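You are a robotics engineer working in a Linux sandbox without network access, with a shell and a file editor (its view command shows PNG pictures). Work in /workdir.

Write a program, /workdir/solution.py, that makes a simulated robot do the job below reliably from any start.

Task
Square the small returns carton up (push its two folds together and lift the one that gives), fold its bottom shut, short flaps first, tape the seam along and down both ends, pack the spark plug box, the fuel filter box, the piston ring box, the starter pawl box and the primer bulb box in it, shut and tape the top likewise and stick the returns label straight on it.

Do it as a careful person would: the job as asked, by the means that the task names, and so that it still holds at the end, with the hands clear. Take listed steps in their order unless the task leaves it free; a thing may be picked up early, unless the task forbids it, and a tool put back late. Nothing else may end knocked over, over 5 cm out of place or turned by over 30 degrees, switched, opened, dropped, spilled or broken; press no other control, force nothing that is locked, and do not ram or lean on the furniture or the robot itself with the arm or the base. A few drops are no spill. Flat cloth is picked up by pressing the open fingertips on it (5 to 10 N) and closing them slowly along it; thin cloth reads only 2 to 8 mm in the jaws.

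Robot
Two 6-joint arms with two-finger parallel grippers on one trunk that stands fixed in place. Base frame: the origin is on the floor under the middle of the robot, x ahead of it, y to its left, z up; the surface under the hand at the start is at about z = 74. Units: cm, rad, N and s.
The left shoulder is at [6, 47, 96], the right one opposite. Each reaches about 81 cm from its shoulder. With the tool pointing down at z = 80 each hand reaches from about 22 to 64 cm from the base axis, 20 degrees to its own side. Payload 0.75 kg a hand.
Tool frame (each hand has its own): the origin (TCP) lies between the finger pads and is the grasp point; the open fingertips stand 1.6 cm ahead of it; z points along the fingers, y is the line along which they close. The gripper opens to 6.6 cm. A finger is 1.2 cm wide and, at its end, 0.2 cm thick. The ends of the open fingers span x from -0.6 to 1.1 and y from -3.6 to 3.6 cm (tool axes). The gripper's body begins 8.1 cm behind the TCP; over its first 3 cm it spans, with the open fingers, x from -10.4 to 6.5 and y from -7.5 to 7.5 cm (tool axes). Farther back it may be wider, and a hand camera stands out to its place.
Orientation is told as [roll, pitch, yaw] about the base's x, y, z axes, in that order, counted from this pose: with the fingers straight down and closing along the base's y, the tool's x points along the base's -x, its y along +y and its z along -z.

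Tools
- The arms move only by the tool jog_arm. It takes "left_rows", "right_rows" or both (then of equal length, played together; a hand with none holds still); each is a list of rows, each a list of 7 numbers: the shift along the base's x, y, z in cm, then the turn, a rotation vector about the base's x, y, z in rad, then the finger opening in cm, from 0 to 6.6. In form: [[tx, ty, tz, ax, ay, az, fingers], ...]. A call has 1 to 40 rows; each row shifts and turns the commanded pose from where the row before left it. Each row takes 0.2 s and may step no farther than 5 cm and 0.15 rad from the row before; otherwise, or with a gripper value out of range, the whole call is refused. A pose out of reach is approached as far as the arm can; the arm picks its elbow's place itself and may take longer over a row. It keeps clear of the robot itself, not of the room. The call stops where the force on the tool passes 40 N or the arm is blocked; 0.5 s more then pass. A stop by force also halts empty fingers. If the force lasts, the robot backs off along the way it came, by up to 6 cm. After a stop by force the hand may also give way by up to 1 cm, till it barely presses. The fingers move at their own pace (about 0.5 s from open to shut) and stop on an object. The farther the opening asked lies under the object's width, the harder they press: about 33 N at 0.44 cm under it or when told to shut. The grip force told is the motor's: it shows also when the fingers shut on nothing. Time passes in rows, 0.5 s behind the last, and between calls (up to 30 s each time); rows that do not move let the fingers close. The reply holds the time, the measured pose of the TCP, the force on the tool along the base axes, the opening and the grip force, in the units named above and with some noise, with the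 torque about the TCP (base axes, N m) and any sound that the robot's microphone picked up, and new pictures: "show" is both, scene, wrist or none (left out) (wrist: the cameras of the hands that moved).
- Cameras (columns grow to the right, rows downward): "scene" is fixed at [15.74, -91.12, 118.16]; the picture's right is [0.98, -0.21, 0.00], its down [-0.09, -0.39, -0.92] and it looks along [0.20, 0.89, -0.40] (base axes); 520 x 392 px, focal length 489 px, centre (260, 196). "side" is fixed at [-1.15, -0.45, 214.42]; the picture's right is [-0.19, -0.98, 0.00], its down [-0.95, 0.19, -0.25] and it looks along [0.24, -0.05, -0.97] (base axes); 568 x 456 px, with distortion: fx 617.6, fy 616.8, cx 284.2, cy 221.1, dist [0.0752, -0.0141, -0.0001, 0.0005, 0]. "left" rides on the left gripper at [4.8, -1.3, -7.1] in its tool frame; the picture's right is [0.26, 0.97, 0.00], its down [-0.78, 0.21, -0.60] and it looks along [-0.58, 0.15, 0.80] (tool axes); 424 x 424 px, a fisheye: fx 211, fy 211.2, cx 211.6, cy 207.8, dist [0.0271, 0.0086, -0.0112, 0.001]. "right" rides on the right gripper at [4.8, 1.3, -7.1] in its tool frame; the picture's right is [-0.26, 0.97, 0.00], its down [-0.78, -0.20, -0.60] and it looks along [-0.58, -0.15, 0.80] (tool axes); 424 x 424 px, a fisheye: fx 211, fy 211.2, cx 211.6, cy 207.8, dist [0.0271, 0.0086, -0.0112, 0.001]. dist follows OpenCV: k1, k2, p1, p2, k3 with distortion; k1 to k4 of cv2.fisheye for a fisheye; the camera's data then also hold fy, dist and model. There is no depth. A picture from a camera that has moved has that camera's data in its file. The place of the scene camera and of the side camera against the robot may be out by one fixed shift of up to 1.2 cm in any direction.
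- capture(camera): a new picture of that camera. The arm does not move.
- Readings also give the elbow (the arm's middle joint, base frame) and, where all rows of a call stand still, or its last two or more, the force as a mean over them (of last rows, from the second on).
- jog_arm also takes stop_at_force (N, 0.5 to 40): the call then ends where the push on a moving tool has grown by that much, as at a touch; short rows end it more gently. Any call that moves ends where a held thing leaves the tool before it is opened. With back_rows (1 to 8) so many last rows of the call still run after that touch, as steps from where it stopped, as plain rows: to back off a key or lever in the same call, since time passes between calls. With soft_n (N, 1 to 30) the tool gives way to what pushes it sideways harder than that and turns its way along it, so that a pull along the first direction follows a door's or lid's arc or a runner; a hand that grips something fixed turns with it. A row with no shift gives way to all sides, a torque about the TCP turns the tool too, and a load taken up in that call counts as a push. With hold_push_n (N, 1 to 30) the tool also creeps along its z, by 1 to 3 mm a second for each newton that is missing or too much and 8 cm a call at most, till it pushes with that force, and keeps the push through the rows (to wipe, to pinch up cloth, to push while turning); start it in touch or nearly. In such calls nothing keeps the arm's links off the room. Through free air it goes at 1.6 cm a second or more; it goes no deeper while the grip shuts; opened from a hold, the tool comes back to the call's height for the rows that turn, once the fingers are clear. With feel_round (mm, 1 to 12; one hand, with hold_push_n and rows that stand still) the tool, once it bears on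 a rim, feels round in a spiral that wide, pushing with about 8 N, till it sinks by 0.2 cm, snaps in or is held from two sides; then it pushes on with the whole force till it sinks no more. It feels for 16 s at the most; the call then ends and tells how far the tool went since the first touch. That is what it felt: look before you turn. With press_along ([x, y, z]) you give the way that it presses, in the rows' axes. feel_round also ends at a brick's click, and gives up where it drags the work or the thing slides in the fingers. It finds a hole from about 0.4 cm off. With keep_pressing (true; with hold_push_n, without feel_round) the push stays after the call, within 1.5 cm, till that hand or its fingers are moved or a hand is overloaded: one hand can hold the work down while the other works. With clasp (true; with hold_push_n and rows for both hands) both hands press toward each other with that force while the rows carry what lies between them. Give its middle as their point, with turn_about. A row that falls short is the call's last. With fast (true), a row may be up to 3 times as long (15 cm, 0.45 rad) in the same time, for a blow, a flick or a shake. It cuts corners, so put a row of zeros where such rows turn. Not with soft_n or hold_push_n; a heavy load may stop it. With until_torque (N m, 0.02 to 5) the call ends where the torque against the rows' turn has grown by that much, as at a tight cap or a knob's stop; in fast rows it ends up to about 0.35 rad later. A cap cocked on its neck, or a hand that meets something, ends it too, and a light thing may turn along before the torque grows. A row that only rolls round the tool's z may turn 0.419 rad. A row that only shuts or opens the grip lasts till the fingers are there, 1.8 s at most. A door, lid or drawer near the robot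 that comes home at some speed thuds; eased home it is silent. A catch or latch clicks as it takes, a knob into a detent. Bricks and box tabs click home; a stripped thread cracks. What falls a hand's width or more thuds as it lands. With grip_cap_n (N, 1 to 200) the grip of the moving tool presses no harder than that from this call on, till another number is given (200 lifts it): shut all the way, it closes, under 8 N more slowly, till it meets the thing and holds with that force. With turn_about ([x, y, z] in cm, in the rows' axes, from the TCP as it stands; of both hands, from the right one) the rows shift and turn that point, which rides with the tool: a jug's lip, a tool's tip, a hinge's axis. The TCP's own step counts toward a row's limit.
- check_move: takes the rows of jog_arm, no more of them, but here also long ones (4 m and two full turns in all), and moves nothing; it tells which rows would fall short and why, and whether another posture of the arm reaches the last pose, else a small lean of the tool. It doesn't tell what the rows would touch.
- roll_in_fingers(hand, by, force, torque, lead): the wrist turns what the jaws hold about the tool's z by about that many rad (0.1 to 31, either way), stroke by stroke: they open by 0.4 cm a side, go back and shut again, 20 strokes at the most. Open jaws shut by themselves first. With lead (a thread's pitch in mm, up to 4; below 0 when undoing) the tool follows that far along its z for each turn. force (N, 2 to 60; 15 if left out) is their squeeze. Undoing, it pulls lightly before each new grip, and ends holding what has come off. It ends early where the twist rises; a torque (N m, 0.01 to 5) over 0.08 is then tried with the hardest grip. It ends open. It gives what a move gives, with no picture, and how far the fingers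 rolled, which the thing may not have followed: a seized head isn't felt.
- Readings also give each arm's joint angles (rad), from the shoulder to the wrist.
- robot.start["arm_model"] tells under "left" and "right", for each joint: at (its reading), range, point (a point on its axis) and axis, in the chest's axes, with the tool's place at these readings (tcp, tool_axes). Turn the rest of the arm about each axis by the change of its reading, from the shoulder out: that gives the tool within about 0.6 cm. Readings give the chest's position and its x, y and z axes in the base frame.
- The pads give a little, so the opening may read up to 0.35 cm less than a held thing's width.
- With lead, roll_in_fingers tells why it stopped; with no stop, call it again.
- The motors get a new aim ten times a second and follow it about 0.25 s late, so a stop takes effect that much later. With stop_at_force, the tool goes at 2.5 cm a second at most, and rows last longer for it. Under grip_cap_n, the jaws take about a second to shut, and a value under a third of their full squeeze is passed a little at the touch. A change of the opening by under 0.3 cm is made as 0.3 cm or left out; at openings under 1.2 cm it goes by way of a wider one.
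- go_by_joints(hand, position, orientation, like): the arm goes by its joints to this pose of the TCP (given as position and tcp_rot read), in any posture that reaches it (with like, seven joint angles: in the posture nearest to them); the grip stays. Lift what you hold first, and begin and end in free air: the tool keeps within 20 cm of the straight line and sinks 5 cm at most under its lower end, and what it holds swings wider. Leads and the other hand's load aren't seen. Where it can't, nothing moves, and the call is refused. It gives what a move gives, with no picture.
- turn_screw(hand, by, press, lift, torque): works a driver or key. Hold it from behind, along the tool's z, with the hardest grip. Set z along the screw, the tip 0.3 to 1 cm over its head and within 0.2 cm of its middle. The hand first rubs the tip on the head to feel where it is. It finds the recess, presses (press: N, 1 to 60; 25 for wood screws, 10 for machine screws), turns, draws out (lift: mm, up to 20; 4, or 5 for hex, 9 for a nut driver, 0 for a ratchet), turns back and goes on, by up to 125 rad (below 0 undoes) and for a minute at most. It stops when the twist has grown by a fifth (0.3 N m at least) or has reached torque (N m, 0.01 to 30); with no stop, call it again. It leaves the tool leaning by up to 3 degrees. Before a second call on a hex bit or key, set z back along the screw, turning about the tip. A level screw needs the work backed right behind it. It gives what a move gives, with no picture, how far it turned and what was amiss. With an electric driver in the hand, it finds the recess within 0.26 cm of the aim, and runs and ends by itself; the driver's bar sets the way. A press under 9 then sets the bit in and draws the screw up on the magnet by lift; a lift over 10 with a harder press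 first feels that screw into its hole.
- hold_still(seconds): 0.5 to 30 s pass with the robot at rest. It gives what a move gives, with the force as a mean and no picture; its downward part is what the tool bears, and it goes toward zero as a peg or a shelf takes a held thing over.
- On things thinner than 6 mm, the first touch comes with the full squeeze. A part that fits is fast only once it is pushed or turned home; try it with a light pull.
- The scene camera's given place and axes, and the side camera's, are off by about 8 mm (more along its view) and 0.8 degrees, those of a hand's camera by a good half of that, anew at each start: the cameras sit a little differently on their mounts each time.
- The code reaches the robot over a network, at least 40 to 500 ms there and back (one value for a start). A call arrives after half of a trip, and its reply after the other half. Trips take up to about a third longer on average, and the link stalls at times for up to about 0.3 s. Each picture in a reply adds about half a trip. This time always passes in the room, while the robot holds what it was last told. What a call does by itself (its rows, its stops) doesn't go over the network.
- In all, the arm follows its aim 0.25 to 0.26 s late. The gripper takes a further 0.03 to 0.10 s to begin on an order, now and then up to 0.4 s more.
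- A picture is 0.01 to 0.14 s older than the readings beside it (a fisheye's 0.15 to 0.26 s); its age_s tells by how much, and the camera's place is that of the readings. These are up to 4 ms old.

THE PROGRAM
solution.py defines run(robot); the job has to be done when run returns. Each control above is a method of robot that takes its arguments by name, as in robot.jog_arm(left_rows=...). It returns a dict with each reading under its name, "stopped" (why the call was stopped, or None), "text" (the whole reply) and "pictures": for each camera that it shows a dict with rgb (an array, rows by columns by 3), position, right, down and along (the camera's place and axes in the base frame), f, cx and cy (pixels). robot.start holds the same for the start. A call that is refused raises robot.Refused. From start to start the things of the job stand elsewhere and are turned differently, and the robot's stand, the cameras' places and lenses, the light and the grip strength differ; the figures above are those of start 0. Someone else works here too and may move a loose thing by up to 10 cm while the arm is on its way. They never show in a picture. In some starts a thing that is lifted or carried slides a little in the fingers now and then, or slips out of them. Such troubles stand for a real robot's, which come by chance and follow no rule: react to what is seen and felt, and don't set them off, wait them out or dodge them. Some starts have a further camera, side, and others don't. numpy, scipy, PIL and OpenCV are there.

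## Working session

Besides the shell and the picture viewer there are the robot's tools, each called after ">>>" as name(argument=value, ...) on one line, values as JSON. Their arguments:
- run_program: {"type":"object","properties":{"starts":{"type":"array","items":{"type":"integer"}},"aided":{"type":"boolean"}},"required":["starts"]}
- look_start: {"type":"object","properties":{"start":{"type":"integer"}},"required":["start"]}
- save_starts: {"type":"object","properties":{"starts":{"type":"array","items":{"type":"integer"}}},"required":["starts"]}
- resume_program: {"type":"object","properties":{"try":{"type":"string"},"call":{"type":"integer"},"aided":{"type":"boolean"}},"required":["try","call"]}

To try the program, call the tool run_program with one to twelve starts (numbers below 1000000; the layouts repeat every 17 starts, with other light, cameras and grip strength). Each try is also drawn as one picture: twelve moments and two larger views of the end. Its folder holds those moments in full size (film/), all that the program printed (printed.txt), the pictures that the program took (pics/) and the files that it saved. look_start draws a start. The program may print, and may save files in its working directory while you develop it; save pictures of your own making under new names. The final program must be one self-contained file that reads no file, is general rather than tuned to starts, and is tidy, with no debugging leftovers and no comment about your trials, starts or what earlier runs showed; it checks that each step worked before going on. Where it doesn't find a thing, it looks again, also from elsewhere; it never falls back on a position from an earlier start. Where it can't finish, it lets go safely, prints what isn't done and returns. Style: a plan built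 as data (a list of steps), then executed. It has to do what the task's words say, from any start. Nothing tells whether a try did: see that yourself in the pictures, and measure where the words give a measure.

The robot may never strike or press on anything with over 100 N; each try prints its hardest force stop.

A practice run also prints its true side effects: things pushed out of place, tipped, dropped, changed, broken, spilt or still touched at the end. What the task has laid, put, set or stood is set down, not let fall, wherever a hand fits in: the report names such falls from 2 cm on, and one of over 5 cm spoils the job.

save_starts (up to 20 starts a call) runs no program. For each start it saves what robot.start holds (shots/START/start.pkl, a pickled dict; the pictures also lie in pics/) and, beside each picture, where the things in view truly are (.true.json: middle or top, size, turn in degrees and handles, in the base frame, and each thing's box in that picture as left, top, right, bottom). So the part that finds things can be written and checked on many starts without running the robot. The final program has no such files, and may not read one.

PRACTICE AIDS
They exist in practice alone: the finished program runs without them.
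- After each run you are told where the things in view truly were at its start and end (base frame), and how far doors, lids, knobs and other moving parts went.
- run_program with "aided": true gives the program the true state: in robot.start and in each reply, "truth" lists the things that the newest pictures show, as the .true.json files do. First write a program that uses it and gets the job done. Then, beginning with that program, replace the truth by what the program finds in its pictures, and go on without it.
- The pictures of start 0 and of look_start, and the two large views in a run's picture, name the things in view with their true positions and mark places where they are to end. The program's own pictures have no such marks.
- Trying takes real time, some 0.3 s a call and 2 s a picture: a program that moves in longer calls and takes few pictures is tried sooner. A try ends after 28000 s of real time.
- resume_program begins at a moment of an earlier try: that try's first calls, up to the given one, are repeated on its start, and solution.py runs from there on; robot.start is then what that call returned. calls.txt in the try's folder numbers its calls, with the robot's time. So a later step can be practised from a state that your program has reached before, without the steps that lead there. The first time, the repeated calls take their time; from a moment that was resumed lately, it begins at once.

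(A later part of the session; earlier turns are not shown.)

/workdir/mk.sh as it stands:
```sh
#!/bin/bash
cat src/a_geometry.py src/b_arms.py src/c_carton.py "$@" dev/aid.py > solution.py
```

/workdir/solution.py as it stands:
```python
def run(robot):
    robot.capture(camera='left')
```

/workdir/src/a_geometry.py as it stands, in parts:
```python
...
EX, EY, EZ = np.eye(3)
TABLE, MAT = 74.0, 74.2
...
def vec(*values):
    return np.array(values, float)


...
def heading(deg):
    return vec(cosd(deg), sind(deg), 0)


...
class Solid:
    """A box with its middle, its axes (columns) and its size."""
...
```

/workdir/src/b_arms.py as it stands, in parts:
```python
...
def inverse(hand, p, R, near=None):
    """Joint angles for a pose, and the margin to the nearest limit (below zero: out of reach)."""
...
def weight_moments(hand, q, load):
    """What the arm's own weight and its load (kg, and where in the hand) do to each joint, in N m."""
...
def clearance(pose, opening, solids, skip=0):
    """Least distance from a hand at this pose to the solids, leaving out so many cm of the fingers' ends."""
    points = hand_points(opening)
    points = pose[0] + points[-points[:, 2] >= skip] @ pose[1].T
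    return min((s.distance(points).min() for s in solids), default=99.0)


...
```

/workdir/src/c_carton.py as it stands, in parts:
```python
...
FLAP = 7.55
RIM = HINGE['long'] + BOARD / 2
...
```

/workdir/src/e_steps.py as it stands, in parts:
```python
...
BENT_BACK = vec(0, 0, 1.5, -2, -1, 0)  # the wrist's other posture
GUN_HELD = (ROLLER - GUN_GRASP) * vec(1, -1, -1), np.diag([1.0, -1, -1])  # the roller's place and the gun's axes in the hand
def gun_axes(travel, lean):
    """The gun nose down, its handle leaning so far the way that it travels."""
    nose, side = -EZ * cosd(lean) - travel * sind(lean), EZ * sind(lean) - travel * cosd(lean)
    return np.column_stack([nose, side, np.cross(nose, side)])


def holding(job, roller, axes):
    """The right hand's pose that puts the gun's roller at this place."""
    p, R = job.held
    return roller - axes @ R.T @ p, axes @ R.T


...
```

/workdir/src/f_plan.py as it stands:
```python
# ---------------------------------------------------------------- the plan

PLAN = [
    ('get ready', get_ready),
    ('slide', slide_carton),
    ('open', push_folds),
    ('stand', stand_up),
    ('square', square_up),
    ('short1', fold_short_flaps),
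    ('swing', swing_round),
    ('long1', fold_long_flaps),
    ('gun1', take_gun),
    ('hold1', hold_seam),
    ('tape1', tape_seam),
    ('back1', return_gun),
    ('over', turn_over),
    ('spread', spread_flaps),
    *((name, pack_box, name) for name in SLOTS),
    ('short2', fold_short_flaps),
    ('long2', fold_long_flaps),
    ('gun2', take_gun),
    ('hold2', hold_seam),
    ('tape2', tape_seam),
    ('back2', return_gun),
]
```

```bash
cd /workdir && cat src/e_steps.py
```

```text
# ---------------------------------------------------------------- squaring the carton up

PARK = {hand: (vec(27, -30 * SIDE[hand], 103), tool(leaning(heading(35 * SIDE[hand]), 15), x=-heading(35 * SIDE[hand]))) for hand in HANDS}
STANDING = MAT + HINGE['long'] + FLAP  # the height of the carton's middle when it stands on its open flaps
UPRIGHT = MAT + RIM  # and when it stands on its shut bottom
UPSIDE_DOWN = np.column_stack([EY, EX, -EZ])


class Job:
    """What the robot knows."""

    def __init__(self, robot):
        self.hands = Hands(robot)
        self.eyes = Eyes(self.hands)
        self.carton = None
        self.gun_home = None
        self.gun_tilt = 0
        self.held = None

    def place(self):
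        """Where on the mat the carton is worked on, and which way its seam runs there: between the board and the table's edge."""
        far = np.interp(self.eyes.mat[0], (36.5, 48.5), (0, 1))
        return vec(35.5 + 5.5 * far, -3.5 + 1.5 * far, 0), 130 + 8 * far

    def look(self):
        self.carton = self.eyes.carton(self.carton)
        return self.carton

    def park(self, *hands):
        self.hands.swing(**{hand: PARK[hand] for hand in hands or HANDS})


def get_ready(job):
    job.eyes.calibrate()
    job.carton = job.eyes.flat_carton()


def slide_carton(job):
    """Both hands press on the flat carton and slide it to the middle of the mat."""
    H, mat = job.hands, job.eyes.mat
    goal = vec(mat[0] - np.interp(mat[0], (36, 48), (0.5, 3)), mat[1] - 1, 0)

    def on_top(p, yaw, height):
        n = heading(yaw)
        return {h: (vec(*(p - SIDE[h] * 11 * n)[:2], MAT + 1 + height), tool(leaning(SIDE[h] * n, 25), x=-SIDE[h] * n), OPEN) for h in HANDS}

    for attempt in range(4):
        c = job.carton
        yaw = azimuth(c.seam)
        if norm((c.p - goal)[:2]) < 1.5 + 0.3 * attempt and abs(yaw - 90) < 4 + attempt:
            return
        H.swing(**on_top(c.p, yaw, 8))
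        H.move(**on_top(c.p, yaw, 1))
        H.move(**on_top(c.p, yaw, -0.5 - 0.2 * attempt), step=0.6, wait=2)
        H.move(**on_top(goal, 90, -0.5 - 0.2 * attempt), step=0.7, turn=0.03, wait=1)
        H.move(**on_top(goal, 90, 8))
        job.look()
    raise Failed('the flat carton does not slide')


def on_short_wall(c, hand, along_wall, lean, press):
    """Open fingertips on a short wall, so far from its front edge, with the tool leaning toward its back edge."""
    middle, out, along, _ = c.wall(hand)
    x = out * sind(lean) - along * cosd(lean)
    return middle + out * (BOARD - press) + along * (along_wall - SHORT / 2) + 0.6 * x, tool(-out * cosd(lean) - along * sind(lean), x=x), OPEN


def askew(c, leans=(4, 4), press=0.3):
    """The hold in which the two hands work the walls against each other."""
    return {'left': on_short_wall(c, 'left', 3.5, leans[0], press), 'right': on_short_wall(c, 'right', 12.5, leans[1], press)}


def push_folds(job):
    """The left fingertips stop one fold while the right ones push and lift the other, till the carton lies open."""
    H, c = job.hands, job.carton
    n = c.seam
    fold, axes = vec(*(c.p + (LONG + SHORT) / 2 * n)[:2], MAT), np.column_stack([n, EZ, np.cross(n, EZ)])

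    def at_folds(angle, shift, radius, gap, lift=0.0):
        left = tool(leaning(-n, np.interp(angle, (15, 50), (26, 35))), x=n)
        right = tool(leaning(n, np.interp(angle, (2, 30, 50), (35, 45, 60))), x=-n)
        wall, out = EZ * sind(angle) - n * cosd(angle), -n * sind(angle) - EZ * cosd(angle)
        edge = fold - (LONG + shift) * n + BOARD * EZ + radius * wall + np.interp(angle, (20, 50), (0, BOARD)) * out
        return {'left': (fold + n * (gap - shift + 0.6 * left[:, 0] @ n) + EZ * (lift - 0.25 - 0.6 * left[2, 0]), left, OPEN),
                'right': (edge + 0.6 * right[:, 0] + EZ * lift, right, OPEN)}

    def lying(angle, shift):
        return Carton(fold - n * (shift + LONG / 2) + BOARD * EZ + SHORT / 2 * (EZ * sind(angle) - n * cosd(angle)), axes, angle)

    def on_walls(angle, shift, left_at, right_at, left_tilt, right_tilt, press=0.2):
        k = lying(angle, shift)
        return {'left': on_short_wall(k, 'left', left_at, angle - left_tilt, press),
                'right': on_short_wall(k, 'right', right_at, 180 - angle - right_tilt, press)}

    H.move(**at_folds(2, 0, 16, 1, 5))
    H.settle(**at_folds(2, 0, 16, 1, 1.2))
    H.move(**at_folds(2, 0, 16, 1), step=0.5)
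    H.move(**at_folds(2, 0, 14.4, -0.5), step=0.4, wait=1)
    H.follow([at_folds(*row) for row in ((8, 0, 14.3, -0.5), (15, 0.2, 14.2, -0.5), (25, 0.8, 14.2, -0.3), (40, 2.5, 14.5, -0.2),
                                         (50, 4, 14.7, -0.2))], step=0.8, wait=1)
    job.carton = lying(50, 4)
    if job.look().angle < 30:
        raise Failed('the fold does not lift')
    H.follow([on_walls(*row) for row in ((50, 4, 1, 14.8, 38, 60), (50, 4, 3.5, 14.8, 42, 62), (65, 5.5, 3.5, 14.8, 50, 70),
                                         (80, 7, 3.5, 14.8, 55, 85), (90, 8, 3.5, 12.5, 60, 85), (100, 8, 3.5, 12.5, 64, 76, 0.3))], step=0.8, wait=1)
    job.carton = lying(100, 8)
    if job.look().angle < 75:
        raise Failed('the carton does not open')
    job.carton = lying(100, 8)


def standing(middle, angle, tip=90):
    """The carton with its short walls facing the two hands, tipped so far from lying to standing bottom up."""
    return Carton(middle, rot(EY, tip - 90) @ rot(EZ, 90 - angle) @ UPSIDE_DOWN, angle)


def stand_up(job):
    """Lifts the open carton between the hands and stands it on its top flaps."""
    H, c = job.hands, job.carton
    spot = vec(job.place()[0][0] + 1, 0, STANDING + 0.1)
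    high = spot + 5 * EZ
    H.follow([askew(Carton(c.p + 3 * EZ, c.R, 100), (36, 4)), askew(standing(high, 100, 0))], step=1.0, turn=0.06, wait=1)
    H.follow([askew(standing(high, 100, tip)) for tip in range(15, 91, 15)] + [askew(standing(spot, 100))], step=1.0, turn=0.08, wait=1)
    H.move(**askew(standing(spot, 100), press=-5), step=0.8)
    H.shift(**{hand: -3 * SIDE[hand] * EY + 16 * EZ for hand in HANDS})
    job.park()
    job.carton = standing(spot, 70)
    job.look()


def astride_folds(c, off):
    """The open fingers astride the two upright folds, with one fingertip on each of a fold's walls."""
    poses, width = {}, 5.2
    for hand in HANDS:
        middle, out, short, _ = c.wall(hand)
        long, short = SIDE[hand] * c.seam, -SIDE[hand] * short
        fold = middle - short * SHORT / 2 - (long + short) * BOARD / sind(c.angle)
        most = azimuth(shoulder(hand) - fold) - 7 if hand == 'left' else 133
        way = SIDE[hand] * heading(np.clip(azimuth(c.seam) + c.angle / 2 + np.interp(c.angle, (60, 135), (0, -9)), 100, most))
        R = tool(leaning(way, 72), x=EZ)
        a, b = np.linalg.lstsq(np.column_stack([long, -short]), R[:, 1] * (width + 0.1), rcond=None)[0]
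        poses[hand] = *within_reach(hand, fold + (abs(a) * long + abs(b) * short) / 2 - (off + 0.2) * way + 2.0 * EZ, R), width
    return poses


def square_up(job):
    """Pushes the two folds together well past square and holds them, so that the carton springs back to square."""
    H, spot = job.hands, vec(job.place()[0][0] + 1, 0, STANDING)

    def skewed(angle, share=1.0):
        seam = 106 - azimuth(vec(LONG + SHORT * cosd(angle), SHORT * sind(angle), 0))
        seam = azimuth(c.seam) + (seam - azimuth(c.seam)) * share
        return Carton(c.p + (spot - c.p) * share, rot(EZ, seam - 90) @ UPSIDE_DOWN, angle)

    for press in (0.4, 0.8, 1.2):
        c = job.carton
        H.swing(**{hand: (*within_reach(hand, p + 3 * EZ - 4 * SIDE[hand] * EY, R), grip) for hand, (p, R, grip) in astride_folds(c, 5).items()})
        H.settle(**astride_folds(c, 5), tolerance=0.4)
        H.move(**astride_folds(c, 0), step=1.2)
        H.follow([astride_folds(skewed(c.angle + (135 - c.angle) * t, min(1, 1.6 * t)), -press) for t in np.linspace(0.1, 1, 10)], step=0.8, wait=1)
        job.look()
        H.call('hold_still', seconds=30)
        H.follow([astride_folds(skewed(angle), 0) for angle in (125, 115, 105, 95, 88)] + [astride_folds(skewed(88), 5)], step=0.8)
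        H.shift(**{hand: 5 * EZ - 5 * SIDE[hand] * EY - 2 * EX for hand in HANDS})
        job.park()
        job.carton = skewed(95)
        if job.look().angle > 84:
            return
    raise Failed('the carton does not stay square')


# ---------------------------------------------------------------- carrying the carton

def clasp(c, lean, press, pitch=0.0):
    """Fingertips one above the other on each short wall, the tools swung by lean from square to them and pitched down."""
    poses = {}
    for hand in HANDS:
        middle, out, along, _ = c.wall(hand)
        R = rot(c.R[:, 2], -c.up * lean) @ tool(-out, x=-along)
        R = rot(np.cross(EZ, R[:, 2]), pitch) @ R if pitch else R
        poses[hand] = middle + out * (BOARD - press + 0.6 * abs(R[:, 0] @ out) + 1.75 * abs(R[:, 1] @ out)) + 2.0 * c.R[:, 2], R, 3.5
    return poses


def posed(c, middle, seam, roll=0.0):
    """The carton moved to this middle, with its seam turned this way and rolled so far about it."""
    moved = copy.deepcopy(c)
    moved.p, moved.R = middle, rot(heading(seam), roll) @ rot(EZ, seam - azimuth(c.seam)) @ c.R
    return moved


def lean_for(seam):
    return 0.8 * (seam - 90)


def take_carton(job):
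    H, c = job.hands, job.carton
    lean = lean_for(azimuth(c.seam))
    H.swing(**{hand: (p + 14 * EZ + 3 * c.wall(hand)[1], R, grip) for hand, (p, R, grip) in clasp(c, lean, -2.5).items()})
    H.settle(**clasp(c, lean, -2.5))
    H.move(**clasp(c, lean, 0.6), step=0.6, wait=1)


def leave_carton(job, c, pitch=0.0):
    H, lean = job.hands, lean_for(azimuth(c.seam))
    H.move(**clasp(c, lean, -1.5, pitch), step=0.7)
    H.shift(**{hand: 6 * c.wall(hand)[1] - 4 * H[hand].aim[1][:, 2] + 14 * EZ for hand in HANDS})
    job.park()
    job.carton = c


def swing_round(job):
    """Carries the standing carton to the place where both hands and the tape gun reach all of it."""
    c, (spot, seam) = job.carton, job.place()
    spot, start = spot + STANDING * EZ, azimuth(c.seam)
    take_carton(job)
    path = [posed(c, c.p + (spot - c.p) * t + EZ, start + (seam - start) * t) for t in np.linspace(0, 1, 7)] + [posed(c, spot, seam)]
    job.hands.follow([clasp(k, lean_for(azimuth(k.seam)), 0.6) for k in path], step=1.0, turn=0.05, wait=1)
    leave_carton(job, path[-1])
    job.look()


def turn_over(job):
    """Lifts the carton, rolls it over about its seam and sets it down on its taped bottom."""
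    H, c, (spot, seam) = job.hands, job.carton, job.place()
    start, high = azimuth(c.seam), vec(spot[0], 0, STANDING + 4.5)
    take_carton(job)
    path = [posed(c, c.p + 1.5 * EZ + (high - c.p - 1.5 * EZ) * t, start + (90 - start) * t) for t in np.linspace(0, 1, 6)]
    path += [posed(c, high, 90, roll) for roll in range(15, 181, 15)]
    low = spot + (UPRIGHT + 3.5) * EZ
    path += [posed(c, high + (low - high) * t, 90 + (seam - 90) * t, 180) for t in np.linspace(0.2, 1, 5)]
    down = posed(c, spot + (UPRIGHT - 0.1) * EZ, seam, 180)
    H.follow([clasp(k, lean_for(azimuth(k.seam)), 0.6) for k in path] + [clasp(down, lean_for(seam), 0.6, 14)], step=1.0, turn=0.07, wait=1)
    leave_carton(job, down, 14)
    job.look()


# ---------------------------------------------------------------- the flaps

def fold_short_flaps(job):
    """Folds both short flaps well past shut and holds them there, so that they stay shut."""
    H = job.hands

    def on_flaps(angle, off=0.0):
        poses = {}
        for hand in HANDS:
            (hinge, way, normal), (_, out, along, _) = c.flap(hand, c.up, angle), c.wall(hand)
            away = along * np.sign(along @ c.across)
            R = tool(leaning(-out, np.interp(angle, (0, 60, 90, 150), (35, 22, 22, 2))) + 0.15 * away, x=-away)
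            poses[hand] = *within_reach(hand, hinge + way * 3.7 + normal * (0.35 + off) + away * 1.5, R), 0
        return poses

    for goal in (155, 160, 165):
        c = job.carton
        start = min(c.flaps[hand, c.up] for hand in HANDS)
        H.swing(**{hand: (*within_reach(hand, p + 7 * EZ, R), 0) for hand, (p, R, _) in on_flaps(start, 2.5).items()})
        H.settle(**on_flaps(start, 2.5))
        H.follow([on_flaps(angle) for angle in np.linspace(start, goal, 16)], step=1.0, wait=1)
        H.call('hold_still', seconds=30)
        H.follow([on_flaps(angle) for angle in np.linspace(goal, 60, 6)], step=1.5)
        H.move(**{hand: within_reach(hand, H[hand].aim[0] + 8 * EZ, H[hand].aim[1]) for hand in HANDS})
        job.park()
        c.flaps.update({(hand, c.up): 90 for hand in HANDS})
        c = job.look()
        if min(c.flaps[hand, c.up] for hand in HANDS) > 87:
            return
    raise Failed('the short flaps do not stay shut')


def on_long_flaps(c, angle, off, tilt, inside=False):
    """Shut fingers on the outside, or the inside, of both long flaps."""
    poses = {}
    for hand in HANDS:
        wall = c.long_wall(hand)
        (hinge, way, normal), out = c.flap(wall, c.up, angle), c.wall(wall)[1]
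        R = tool(leaning(-out, tilt), x=-out if inside else out)
        side = -1 if inside else 1
        poses[hand] = *within_reach(hand, hinge + way * 5.2 + side * normal * (BOARD / 2 + off + 0.6 * abs(R[:, 0] @ normal)), R), 0
    return poses


def fold_long_flaps(job):
    """Folds both long flaps down on the short ones; they spring back about half way."""
    H = job.hands
    for goal in (92, 97, 102):
        c = job.carton
        walls = [c.long_wall(hand) for hand in HANDS]
        start = min(c.flaps[wall, c.up] for wall in walls)
        tilt = lambda angle: np.interp(angle, (-30, 0, 90), (62, 48, 40))
        H.swing(**{hand: (*within_reach(hand, p + 6 * EZ, R), 0) for hand, (p, R, _) in on_long_flaps(c, start, 4, tilt(start)).items()})
        H.settle(**on_long_flaps(c, start, 1.5, tilt(start)))
        H.follow([on_long_flaps(c, angle, 0, tilt(angle)) for angle in np.linspace(start, goal, 12)], step=1.0, wait=1)
        H.call('hold_still', seconds=30)
        H.follow([on_long_flaps(c, angle, 0, tilt(angle)) for angle in np.linspace(goal, 25, 5)], step=1.5)
        H.move(**{hand: within_reach(hand, H[hand].aim[0] + 6 * EZ, H[hand].aim[1]) for hand in HANDS})
        job.park()
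        c.flaps.update({(wall, c.up): 52 for wall in walls})
        c = job.look()
        if min(c.flaps[wall, c.up] for wall in walls) > 42:
            return
    raise Failed('the long flaps do not fold')


def spread_flaps(job):
    """Bends the long top flaps outward, to make room for a hand in the carton."""
    H, c = job.hands, job.carton
    H.swing(**{hand: (*within_reach(hand, p + 6 * EZ, R), 0) for hand, (p, R, _) in on_long_flaps(c, 0, 1.5, 22, True).items()})
    H.settle(**on_long_flaps(c, 0, 1.5, 22, True))
    H.follow([on_long_flaps(c, angle, 0, 22, True) for angle in np.linspace(0, -60, 7)], step=1.0, wait=1)
    H.follow([on_long_flaps(c, angle, 0.5, 22, True) for angle in (-35, -10)], step=1.5)
    H.move(**{hand: within_reach(hand, H[hand].aim[0] + 8 * EZ, H[hand].aim[1]) for hand in HANDS})
    job.park()
    c.flaps.update({(c.long_wall(hand), 1): -28 for hand in HANDS})
    job.look()


# ---------------------------------------------------------------- taping

BENT_BACK = vec(0, 0, 1.5, -2, -1, 0)  # the wrist's other posture
GUN_HELD = (ROLLER - GUN_GRASP) * vec(1, -1, -1), np.diag([1.0, -1, -1])  # the roller's place and the gun's axes in the hand


def gun_axes(travel, lean):
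    """The gun nose down, its handle leaning so far the way that it travels."""
    nose, side = -EZ * cosd(lean) - travel * sind(lean), EZ * sind(lean) - travel * cosd(lean)
    return np.column_stack([nose, side, np.cross(nose, side)])


def holding(job, roller, axes):
    """The right hand's pose that puts the gun's roller at this place."""
    p, R = job.held
    return roller - axes @ R.T @ p, axes @ R.T


def rearing(job, share):
    """The gun on its way from lying at its place to standing on its nose, which rests on the table all the while."""
    p, G = job.gun_home
    rim = p + G @ (ROLLER - GUN_HALF * EZ)
    G = between((rim, rot(G[:, 0], job.gun_tilt) @ G), (rim, gun_axes(heading(165), 40)), share)[1]
    return holding(job, vec(rim[0], rim[1], TABLE + ROLLER_RADIUS * norm(G[:2, 2])) + GUN_HALF * G[:, 2], G)


def gun_aloft(job):
    p, G = job.gun_home
    nose = p + G @ ROLLER
    return holding(job, vec(min(nose[0] - 8, 58), nose[1] + 2, 84), gun_axes(heading(150), 5))


def take_gun(job):
    """Takes the gun by its handle, with the wrist bent back as the taping needs it, and rears it up on its nose to lift it."""
    H = job.hands
    job.gun_home, job.held, job.gun_tilt = job.eyes.gun(), GUN_HELD, 0
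    while not -2.98 < inverse('right', *rearing(job, 0), BENT_BACK)[0][3] - H['right'].offset[3] < 0:
        job.gun_tilt += 1
    at, R = rearing(job, 0)
    H.by_joints('right', inverse('right', at - 16 * R[:, 2], R, BENT_BACK)[0])
    H.settle(right=(at - 5 * R[:, 2], R, 5.0))
    H.settle(right=(at,), step=1.5)
    H.move(right=(at, R, 0), wait=4)
    H['right'].load = GUN_MASS / 2, job.held[0] * 0.45
    H.move(right=[rearing(job, share) for share in np.linspace(0.1, 1, 10)], step=1.5, turn=0.06, wait=1)
    H['right'].load = GUN_MASS, job.held[0] * 0.45
    H.move(right=gun_aloft(job), step=2, turn=0.06)
    H.settle(right=holding(job, vec(52, -22, 94), gun_axes(heading(135), -10)), step=2.5, turn=0.08, tolerance=0.3)
    job.held = job.eyes.held_gun(job.held)


def return_gun(job):
    H = job.hands
    H.settle(right=holding(job, vec(52, -22, 94), gun_axes(heading(135), -10)), step=2.5, turn=0.08, tolerance=0.3)
    job.held = job.eyes.held_gun(job.held)
    H.settle(right=gun_aloft(job), step=2.5, turn=0.08, tolerance=0.3)
    p, R = rearing(job, 1)
    H.move(right=(p + 2 * EZ, R), step=2, turn=0.06)
    H.move(right=(p, R), step=0.6)
    H['right'].load = GUN_MASS / 2, job.held[0] * 0.45
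    H.move(right=[rearing(job, share) for share in np.linspace(0.9, 0, 10)], step=1.5, turn=0.06, wait=1)
    H['right'].load = EMPTY
    H.move(right=(None, None, 5.0), wait=3)
    H.shift(right=-16 * H['right'].aim[1][:, 2])
    H.by_joints('right', inverse('right', *PARK['right'])[0])


def hold_seam(job):
    """The left fingertips press both long flaps shut, toward the seam's near end."""
    H, c = job.hands, job.carton
    R = tool(leaning(-c.seam, 35), x=c.seam)
    at = c.top + 7 * c.seam + 0.25 * EZ
    H.swing(left=(at + 9 * EZ, R, OPEN))
    H.settle(left=(at + 6.5 * EZ,))
    H.move(left=(at - 2.2 * EZ,), step=0.8, wait=1)


def hold_beside_seam(job):
    """The left hand makes way for the gun, and presses the carton down on the far flap."""
    H, c = job.hands, job.carton
    at, R = within_reach('left', c.top + 5.5 * c.across + 0.4 * EZ, tool(leaning(-c.across, 45), x=c.across))
    H.shift(left=5 * EZ, step=0.8)
    H.move(left=[(H['left'].aim[0] + 12 * c.across,), within_reach('left', at + 3 * EZ + 3 * c.across, R), (at + 1.5 * EZ, R)])
    H.move(left=(at - 2.3 * EZ,), step=0.8, wait=1)


class Roller:
    """Steers the gun's roller in the seam's plane: s along the seam from its middle, h above the carton's top."""

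    def __init__(self, job):
        self.job, self.hands, self.top, self.seam = job, job.hands, job.carton.top, job.carton.seam
        self.snug = job.hands['right'].opening

    def pose(self, s, h, lean):
        return holding(self.job, self.top + s * self.seam + h * EZ, gun_axes(self.seam, lean))

    def where(self):
        p, R = self.hands['right'].pose
        d = p + R @ self.job.held[0] - self.top
        return vec(d @ self.seam, d[2])

    def go(self, *points, step=0.5):
        self.hands.move(right=[self.pose(*point) for point in points], step=step, turn=0.05, wait=1)
        return self.where()

    def press(self, face, way, lean, bends, slide=vec(0, 0)):
        """Presses the roller on a face, with the arm giving way by more and more cm, until the tape is heard to stick; tells the aim that does it."""
        aim, bend, depth = face, 0, 0
        for k, wanted in enumerate(bends):
            depth += wanted - bend
            aim = face + depth * way + k * slide
            bend = (aim - self.go((*aim, lean))) @ way
            if self.hands.heard('rip') or self.hands['right'].opening > self.snug + 0.04:
                break
        return aim


def tape_seam(job):
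    """Rolls the tape up the far end, along the seam and down the near end, and cuts it off."""
    H, roller = job.hands, Roller(job)
    end, r = LONG / 2 + BOARD, ROLLER_RADIUS
    H.move(right=[roller.pose(-end - 7, 8, -15), roller.pose(-end - 6, 0, -40)], step=2, turn=0.06)
    H.settle(right=roller.pose(-end - 3, -3.6, -57), step=1.5, turn=0.06, tolerance=0.3)
    H.heard('rip')
    for h in (-4.4, -2.4, -0.5):
        roller.go((-end - r - 0.8, h + 0.6, -57))
        s, h = roller.press(vec(-end - r, h), vec(1, 0), -57, (1.1, 1.4, 1.7, 2.0), vec(0, -0.1))
        roller.go((-end - r - 0.8, h, -57))
    roller.go((-end - r - 0.5, 2, -50), (-end + 0.6, 2.4, -8))
    s, h = roller.press(vec(-end + 0.6, r), vec(0, -1), -8, (1.4, 1.8, 2.2))
    h -= 0.9
    roller.go((-6, h, -8), (-2, h, -6))
    hold_beside_seam(job)
    roller.go((4, h, -4))
    roller.go((10.6, h, 0))
    roller.go((11.3, 1.8, 10), (12.5, 1.8, 40), (end + r + 0.6, 0, 50), step=1.0)
    H.heard('rip')
    for h, lean in ((-0.7, 50), (-2.6, 56), (-4.5, 62)):
        roller.go((end + r + 0.3, h + 0.3, lean))
        roller.press(vec(end + r - 0.7, h), vec(-1, 0), lean, (1.1, 1.5, 1.9, 2.3), vec(0, -0.05))
        print(weight_moments('right', H['right'].q, H['right'].load))
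    H.shift(right=-5 * EX, step=1.0)
    H.move(right=[(H['right'].aim[0] + vec(0, -1.5, 8),), roller.pose(end + 2, 6, 35), roller.pose(4, 9, 10)], step=1.0, turn=0.06)
    H.shift(left=5 * EZ, step=1.0)
    H.shift(left=10 * job.carton.across + 5 * EZ + vec(-8, 6, 0))
    job.park('left')


# ---------------------------------------------------------------- packing

TILT = 24  # of the tool about its closing line while it packs, so that its cameras clear the carton
# For each box: the hand that packs it, and its place along the seam and away from that hand's long wall.
SLOTS = {'piston ring box': ('right', -5.3, 4.2), 'starter pawl box': ('right', 5.0, 3.8), 'primer bulb box': ('right', 0.0, 4.7),
         'fuel filter box': ('left', -3.3, 3.2), 'spark plug box': ('left', 1.3, 2.5)}


def pack_box(job, name):
    H, c = job.hands, job.carton
    hand, s, t = SLOTS[name]
    p, axes, size = job.eyes.box(name)
    depth = min(1.9, size[2] - 0.55)
    far = SIDE[hand] * c.across
    options = []
    for way in (axes[:, 0], -axes[:, 0]):
        R = tool(leaning(way, TILT), x=-way)
        at = p + (size[2] / 2 - depth) * EZ + way * max(0, 4.2 - t) * 0.7
        options.append((min(inverse(hand, at, R)[1], 0.3) - abs(wrap(azimuth(way) - azimuth(far))) / 2000, at, R, way))
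    _, at, R, way = max(options, key=lambda option: option[0])
    wide = min(OPEN, size[1] + 2.0)
    H.swing(**{hand: (*within_reach(hand, at + 10 * EZ, R), wide)})
    H.settle(**{hand: (at + 3.5 * EZ, R)})
    H.settle(**{hand: (at, R)}, step=1.2)
    H.move(**{hand: (at, R, 0)}, wait=4)
    inside = R.T @ (p - at)
    H.move(**{hand: within_reach(hand, at + 20 * EZ, R)})
    roll = rot(np.cross(c.seam, EZ), 3.3 * s)
    R = roll @ tool(leaning(far, TILT), x=-far)
    rest = vec(*c.p[:2], MAT + 2 * BOARD + size[2] / 2 + abs(sind(3.3 * s)) * size[1] / 2 + 0.3) + s * c.seam + t * far
    at = rest - R @ inside
    H.swing(**{hand: within_reach(hand, at - 21 * R[:, 2], R)})
    H.settle(**{hand: within_reach(hand, at - 12 * R[:, 2], R)})
    H.move(**{hand: (at, R)}, step=1.2, wait=1)
    H.move(**{hand: (at, R, min(OPEN, size[1] + 0.9))}, wait=3)
    H.move(**{hand: [within_reach(hand, at - k * R[:, 2], R) for k in (6, 12, 21)]}, step=2)
    job.park(hand)
    job.look()
```

```bash
cd /workdir && ls runs/041_start0 runs/041_start0/film | head -40; grep -vE '^$' runs/041_start0/printed.txt | cut -c1-200 | tail -62; cat mock.py | head -60; cat mont.py
```

```text
runs/041_start0:
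calls.txt
film
film.png
pics
printed.txt
solution.py

runs/041_start0/film:
00_259s.png
01_273s.png
02_273s.png
03_290s.png
04_290s.png
05_306s.png
06_306s.png
07_322s.png
08_322s.png
09_347s.png
10_347s.png
11_356s.png
#106 r[ 62.3 -25.9  96.7] e[ 0. -0.  0.] r0 lag3.7 F[ 7  0 -7] o2.17  
     cmd [-13.3  -3.8 -57. ] kin -13.27 -3.63 true -13.15 -4.33 lat 0.03 [-0.7, -0.88, 1.42]
#108 r[ 61.5 -25.6  96.3] e[ 0.6 -1.2  0.2] r2 lag3.7 F[ 8 -4 -6] o2.17  heard: rip
     cmd [-11.4  -4.4 -57. ] kin -12.72 -4.48 true -12.72 -5.39 lat -0.35 [-0.62, -0.89, 1.34]
#110 r[ 62.2 -25.8  96.3] e[-0.   0.   0.2] r0 lag1.7 F[-5  1 -3] o2.17  
     cmd [-13.3  -4.4 -57. ] kin -13.26 -4.24 true -13.22 -5.13 lat -0.03 [-0.7, -0.89, 1.4]
#112 r[ 62.3 -26.   98.7] e[ 0.1 -0.1  0. ] r0 lag4.2 F[ 0  0 -8] o2.17  
     cmd [-13.3  -1.8 -57. ] kin -13.45 -1.78 true -13.46 -2.81 lat -0.05 [-0.74, -0.84, 1.47]
#114 r[ 61.5 -25.6  98.2] e[ 0.6 -1.1  0.1] r2 lag3.7 F[ 9 -4 -6] o2.17  heard: rip
     cmd [-11.4  -2.4 -57. ] kin -12.67 -2.55 true -12.74 -3.58 lat -0.30 [-0.65, -0.85, 1.38]
#116 r[ 62.3 -26.   98.2] e[ 0.  -0.1  0.2] r0 lag1.8 F[-4  0 -2] o2.17  
     cmd [-13.3  -2.4 -57. ] kin -13.37 -2.25 true -13.39 -3.30 lat -0.25 [-0.72, -0.85, 1.45]
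#118 r[ 62.3 -26.  100.5] e[ 0.1 -0.2 -0. ] r0 lag4.3 F[ 0  0 -7] o2.17  
     cmd [-13.3   0.1 -57. ] kin -13.49 0.02 true -13.53 -0.91 lat -0.15 [-0.75, -0.8, 1.5]
#120 r[ 61.5 -25.5 100.3] e[ 0.5 -1.1  0.3] r2 lag3.6 F[ 9 -3 -6] o2.17  heard: rip
     cmd [-11.4  -0.5 -57. ] kin -12.65 -0.52 true -12.62 -1.29 lat -0.42 [-0.69, -0.81, 1.44]
#122 r[ 62.3 -26.  100.1] e[ 0.1 -0.1  0.1] r0 lag1.8 F[-6  0 -3] o2.17  
     cmd [-13.3  -0.5 -57. ] kin -13.43 -0.38 true -13.45 -1.40 lat -0.33 [-0.75, -0.82, 1.49]
#124 r[ 53.5 -16.  113.5] e[0.  0.1 0.1] r1 lag3.9 F[ 1 -1 -8] o2.17  
#125 r[ 51.7 -14.1 115.5] e[ 0.1 -0.   0.1] r1 lag3.9 F[ 1 -1 -7] o2.17  
     cmd [-10.8   2.4  -8. ] kin -10.29 2.69 true -10.83 2.42 lat -0.29 [-0.42, -0.29, 0.54]
#127 r[ 51.4 -14.1 113.9] e[-0.2 -0.1  1.1] r3 lag0.2 F[ 1 -1  5] o2.17  heard: rip
     cmd [-10.8  -0.2  -8. ] kin -9.63 1.23 true -9.75 1.06 lat -0.48 [-0.32, -0.38, 0.46]
#129 r[ 45.4  -7.3 114. ] e[ 0.2 -0.3  1.9] r4 lag0.4 F[ 0 -4  5] o2.17  heard: rip, rip, rip
     cmd [-2.  -1.1 -6. ] kin -0.96 1.14 true -0.69 1.17 lat -0.85 [0.35, -0.39, -0.17]
#131 l[33.3  3.1 95. ] e[ 0.   0.2 -0.1] r0 lag2.9 F[ 1  0 -3] o6.60  
#132 l[42.2  1.5 94.2] e[0.1 0.1 0.3] r2 lag1.2 F[-7  5  0] o6.60  
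#133 l[42.1  1.  92.8] e[ 0.1 -0.4  2.6] r4 lag1.5 F[ 5 -2 18] o6.58  
#134 r[ 41.   -2.2 114.2] e[ 0.3 -0.3  1.9] r4 lag0.4 F[-1 -5  3] o2.17  heard: rip, rip
     cmd [ 4.  -1.1 -4. ] kin 5.00 1.11 true 5.20 1.08 lat -0.67 [0.77, -0.46, -0.59]
#136 r[ 35.1   4.2 112.7] e[-0.2  0.1  0.1] r3 lag1.8 F[-2 -4 -4] o2.17  heard: rip, rip
     cmd [10.6 -1.1  0. ] kin 12.06 -0.78 true 12.47 -0.69 lat 0.21 [1.07, -0.56, -0.93]
#138 r[ 21.5  19.5 109.3] e[-0.   0.1  0.2] r3 lag2.2 F[ 0 -8 -4] o2.17  
     cmd [13.1  0.  50. ] kin 14.07 -0.45 true 14.71 -0.31 lat 0.05 [1.46, -0.84, -2.2]
#140 r[ 21.8  19.2 108.5] e[ 0.1  0.1 -0.3] r2 lag4.9 F[-1  9 -4] o2.17  
     cmd [12.8 -0.4 50. ] kin 13.45 -1.13 true 14.11 -1.02 lat 0.12 [1.45, -0.84, -2.19]
#142 r[ 22.9  17.8 108.2] e[-0.2  0.2 -0.2] r3 lag4.7 F[-1  9 -5] o2.17  
     cmd [10.7 -0.7 50. ] kin 11.81 -1.54 true 12.51 -1.41 lat 0.21 [1.39, -0.83, -2.1]
#144 r[ 23.   17.6 108.2] e[-0.4  0.3 -0.2] r4 lag4.7 F[-2 10 -4] o2.17  
     cmd [10.3 -0.8 50. ] kin 11.84 -1.76 true 12.35 -1.54 lat 0.18 [1.38, -0.82, -2.07]
#146 r[ 23.   17.3 108.2] e[-0.6  0.2 -0.2] r4 lag4.6 F[-2  9 -4] o2.18  
     cmd [ 9.9 -0.8 50. ] kin 11.62 -1.84 true 12.54 -1.93 lat 0.40 [1.37, -0.82, -2.05]
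#148 r[ 23.4  16.8 108.2] e[-0.6  0.2 -0.1] r4 lag4.5 F[-1 10 -5] o2.22  
     cmd [ 9.3 -0.8 50. ] kin 11.08 -1.87 true 12.41 -2.29 lat 0.25 [1.35, -0.82, -2.03]
[ 0.  11.4  6.   1.3  0.7  0.2]
#150 r[ 20.6  20.5 105.3] e[0.  0.1 0.1] r3 lag2.3 F[ 0 -7 -4] o2.22  
     cmd [12.8 -2.3 56. ] kin 13.64 -3.00 true 14.92 -3.56 lat 0.08 [1.41, -0.88, -2.22]
#152 r[ 21.9  18.9 104.7] e[-0.   0.  -0.2] r2 lag4.8 F[ 0  8 -6] o2.22  
     cmd [10.7 -2.6 56. ] kin 11.37 -3.47 true 12.55 -3.96 lat 0.21 [1.35, -0.87, -2.14]
[ 0.  11.9  5.9  1.4  0.7  0.2]
#154 r[ 19.5  21.7 101.8] e[-0.1  0.1  0.1] r3 lag2.2 F[ 1 -8 -4] o2.22  
     cmd [12.8 -4.2 62. ] kin 13.61 -4.87 true 14.97 -5.59 lat 0.23 [1.4, -0.91, -2.29]
#156 r[ 20.9  20.1 101.1] e[-0.   0.1 -0.2] r2 lag4.9 F[-1  9 -5] o2.22  
     cmd [10.7 -4.5 62. ] kin 11.35 -5.41 true 12.62 -6.08 lat 0.08 [1.33, -0.9, -2.2]
[ 0.  12.2  5.7  1.4  0.8  0.2]
#158 r[ 15.9  20.  101.3] e[0. 0. 0.] r3 lag2.2 F[ 2 -8 -3] o2.22  
#159 r[ 35.8   3.4 122.5] e[-0.1  0.  -0.2] r2 lag3.5 F[ 2  5 -3] o2.22  
#160 r[ 37.    2.1 122.9] e[-0.1  0.1 -0.3] r2 lag3.6 F[ 3  6 -3] o2.20  heard: snap
#161 l[41.9  1.4 95.2] e[-0.2  0.1  0. ] r2 lag3.6 F[ 0 -1 -3] o6.60  
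#162 l[ 41.6  14.1 100.2] e[0.1 0.  0.1] r2 lag2.3 F[ 7 -3  0] o6.60  
#163 l[ 26.9  29.9 102.9] e[-0.1 -0.1 -0.1] r1 lag0.8 F[ 4 -2  2] o6.60  
== tape1: call 164 t356
"""kinematic dry run of solution.py:  python mock.py [state-key-prefix]"""
import sys,pickle,glob,numpy as np,os
from scipy.spatial.transform import Rotation as Rot
import solution as S
S.MOCK=True; S.Log.loud=len(sys.argv)>2
class R:
    class Refused(Exception): pass
    def __init__(s):
        s.start=pickle.load(open('shots/0/start.pkl','rb')); s.t=0
        s.q={h:np.delete(np.array(s.start[h+'_joint angles']),2) for h in S.HANDS}; s.g={h:6.6 for h in S.HANDS}
        if len(sys.argv)>1 and sys.argv[1]!='-':
            f=max((f for f in glob.glob('state/*.pkl') if pickle.load(open(f,'rb'))[1]==sys.argv[1]),key=os.path.getmtime)
            j=S.unpack(pickle.load(open(f,'rb'))[0]); s.t=float(f[6:14])
            for h in S.HANDS: s.q[h]=j.hands[h].q-j.hands[h].offset; s.g[h]=j.hands[h].grip
            s.start={**s.start,**s.reply()}
        s.c=None
    def reply(s):
        r=dict(time=s.t,stopped=None,text='',pictures={})
        for h in S.HANDS:
            p,M=S.forward(h,s.q[h])
            r.update({h+'_position':p-M@S.TIP,h+'_tcp_rot':Rot.from_matrix(M@S.DOWN).as_euler('xyz'),h+'_joint angles':np.insert(s.q[h],2,0),h+'_contact_force':[0,0,0],h+'_opening':s.g[h],h+'_gripper_force':0,h+'_moment':[0,0,0]})
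        return r
    def jog_arm(s,**k):
        A=S.Log.hands
        if s.c is None: s.c={h:S.inverse(h,*S.Log.sent0[h],s.q[h])[0] for h in S.HANDS}
        for h in S.HANDS:
            for row in k.get(h+'_rows',[]):
                assert np.linalg.norm(row[:3])<=5 and np.linalg.norm(row[3:6])<=0.15 and 0<=row[6]<=6.6,row
                p,M=S.forward(h,s.c[h]); M2=Rot.from_rotvec(row[3:6]).as_matrix()@M
                s.c[h]=S.inverse(h,p-M@S.TIP+row[:3]+M2@S.TIP,M2,s.c[h])[0]; s.g[h]=row[6]
                m=S.weight_moments(h,s.q[h],A[h].load); b=0.92*(S.FRICTION+S.LOADED*abs(m)); z=s.c[h]+S.SAG*m; s.q[h]=np.clip(s.q[h],z-b,z+b)
        s.t+=0.5+0.2*len(k.get('left_rows',k.get('right_rows'))); return s.reply()
    def go_by_joints(s,hand,position,orientation,like):
        s.c[hand]=np.delete(np.array(like),2); s.q[hand]=s.c[hand].copy(); return s.reply()
    def capture(s,camera): return dict(time=s.t,pictures={camera:s.start.get('pictures',{}).get(camera)},text='',stopped=None)
    def check_move(s,**k): return dict(text='',stopped=None)
    def hold_still(s,seconds): s.t+=seconds; return s.reply()
S.run(R())
import sys,cv2,numpy as np,glob,os
# usage: mont.py run scale cols item...   item = name[:x0,y0,x1,y1]; name like 006_scene or glob; -> view/a.png
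run,sc,cols=sys.argv[1],float(sys.argv[2]),int(sys.argv[3])
d=glob.glob(f'/workdir/runs/{int(run):03d}_*')[0]
ims=[]
for it in sys.argv[4:]:
    crop=None;sl=None
    if ':' in it: it,c=it.split(':'); crop=list(map(int,c.split(',')))
    if '@' in it: it,sl=it.split('@')
    fs=sorted(glob.glob(it+'.png' if it.startswith('/') else f'{d}/{it}.png' if '/' in it else f'{d}/pics/{it}.png'))
    if sl: fs=eval('fs['+sl.replace('~',':')+']'); fs=[fs] if isinstance(fs,str) else fs
    if not fs: print('missing',it)
    for f in fs:
        im=cv2.imread(f)
        if crop: im=im[crop[1]:crop[3],crop[0]:crop[2]]
        im=cv2.resize(im,None,fx=sc,fy=sc,interpolation=cv2.INTER_CUBIC if sc>1 else cv2.INTER_AREA)
        cv2.putText(im,f.split('/')[-1][:-4],(3,14),0,0.5,(0,255,255),1)
        ims.append(im)
H=max(i.shape[0] for i in ims);W=max(i.shape[1] for i in ims)
rows=(len(ims)+cols-1)//cols
M=np.zeros((H*rows,W*min(cols,len(ims)),3),np.uint8)
for k,i in enumerate(ims): M[k//cols*H:k//cols*H+i.shape[0],k%cols*W:k%cols*W+i.shape[1]]=i
cv2.imwrite('/workdir/view/a.png',M); print(M.shape)
```

```bash
cd /workdir && python mont.py 41 1.0 2 'film/07*' 'film/09*' /workdir/start0/pics/000_side /workdir/start0/pics/000_scene
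```

```text
(912, 1280, 3)
```

View /workdir/view/a.png

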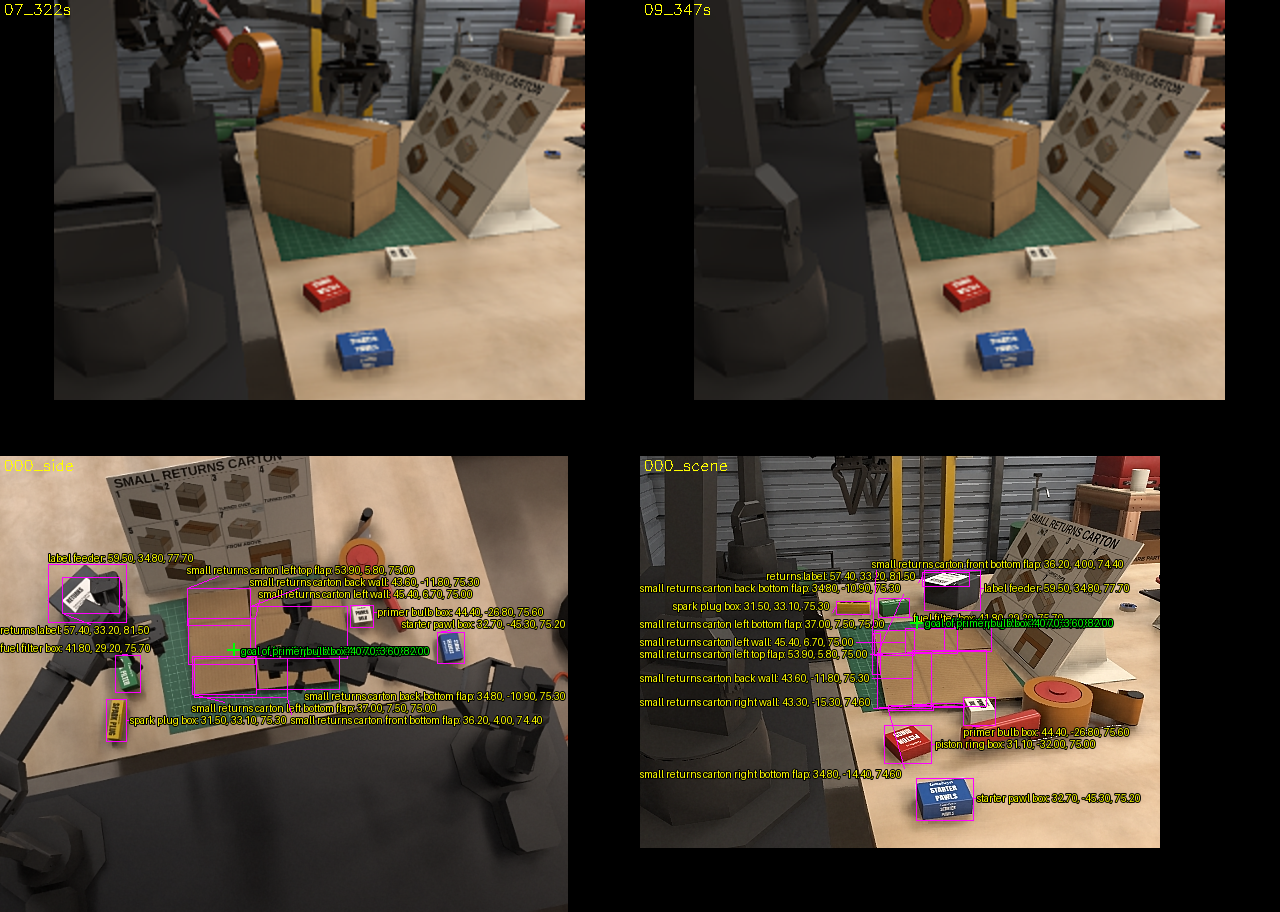

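```bash
cd /workdir && ./mk.sh dev/truth_eyes.py src/e_steps.py src/f_plan.py && cat > t24.py <<'E'
from solution import *
class J: held=(vec(21.8,3.7,-1.9),GUN_HELD[1])
plat=Solid(vec(-13,0,63.3),np.eye(3),(60,160,40))
for top in (MAT+2*RIM+FLAP-0.2,MAT+2*RIM):
  for x,y,az in ((35.5,-3.5,130),(35.5,-8,130),(38,-2.8,134),(38,-8,134),(38,-8,128),(41,-2,138),(41,-8,138),(41,-8,132),(41,-12,132)):
    s=heading(az); out=[]
    for lean,h in ((62,-4.2),(68,-4.2),(74,-4.2)):
        p,R=holding(J,vec(x,y,top)+12.0*s+h*EZ,gun_axes(s,lean))
        q,m=inverse('right',p,R,BENT_BACK)
        out.append('M%.1f m%.2f c%.1f'%(weight_moments('right',q,(0.45,J.held[0]*.45))[1],m,clearance((p,R),2.2,[plat])))
    print('%.0f'%top,x,y,az,' | '.join(out))
E
python t24.py
```

```text
92 35.5 -3.5 130 M12.2 m0.40 c10.3 | M12.5 m0.33 c8.3 | M12.7 m0.25 c6.1
92 35.5 -8 130 M11.2 m0.55 c10.3 | M11.5 m0.48 c8.3 | M11.7 m0.42 c6.1
92 38 -2.8 134 M12.0 m0.46 c10.3 | M12.2 m0.40 c8.3 | M12.4 m0.33 c6.1
92 38 -8 134 M10.8 m0.62 c10.3 | M11.1 m0.56 c8.3 | M11.3 m0.49 c6.1
92 38 -8 128 M11.5 m0.52 c10.3 | M11.7 m0.45 c8.3 | M12.0 m0.38 c6.1
92 41 -2 138 M11.8 m0.52 c10.3 | M12.0 m0.46 c8.3 | M12.2 m0.40 c6.1
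92 41 -8 138 M10.4 m0.69 c10.3 | M10.7 m0.63 c8.3 | M10.9 m0.57 c6.1
92 41 -8 132 M11.1 m0.59 c10.3 | M11.4 m0.53 c8.3 | M11.6 m0.46 c6.1
92 41 -12 132 M10.2 m0.70 c10.3 | M10.5 m0.64 c8.3 | M10.7 m0.57 c6.1
85 35.5 -3.5 130 M12.4 m0.27 c3.0 | M12.6 m0.19 c0.9 | M12.8 m0.11 c-1.2
85 35.5 -8 130 M11.4 m0.41 c3.0 | M11.7 m0.34 c0.9 | M11.9 m0.26 c-1.2
85 38 -2.8 134 M12.2 m0.33 c3.0 | M12.4 m0.26 c0.9 | M12.6 m0.18 c-1.2
85 38 -8 134 M11.1 m0.47 c3.0 | M11.3 m0.40 c0.9 | M11.5 m0.34 c-1.2
85 38 -8 128 M11.7 m0.38 c3.0 | M11.9 m0.31 c0.9 | M12.1 m0.23 c-1.2
85 41 -2 138 M12.0 m0.38 c3.0 | M12.2 m0.31 c0.9 | M12.3 m0.25 c-1.2
85 41 -8 138 M10.7 m0.53 c3.0 | M10.9 m0.47 c0.9 | M11.1 m0.40 c-1.2
85 41 -8 132 M11.3 m0.45 c3.0 | M11.6 m0.38 c0.9 | M11.8 m0.31 c-1.2
85 41 -12 132 M10.5 m0.54 c3.0 | M10.7 m0.47 c0.9 | M10.9 m0.40 c-1.2
```

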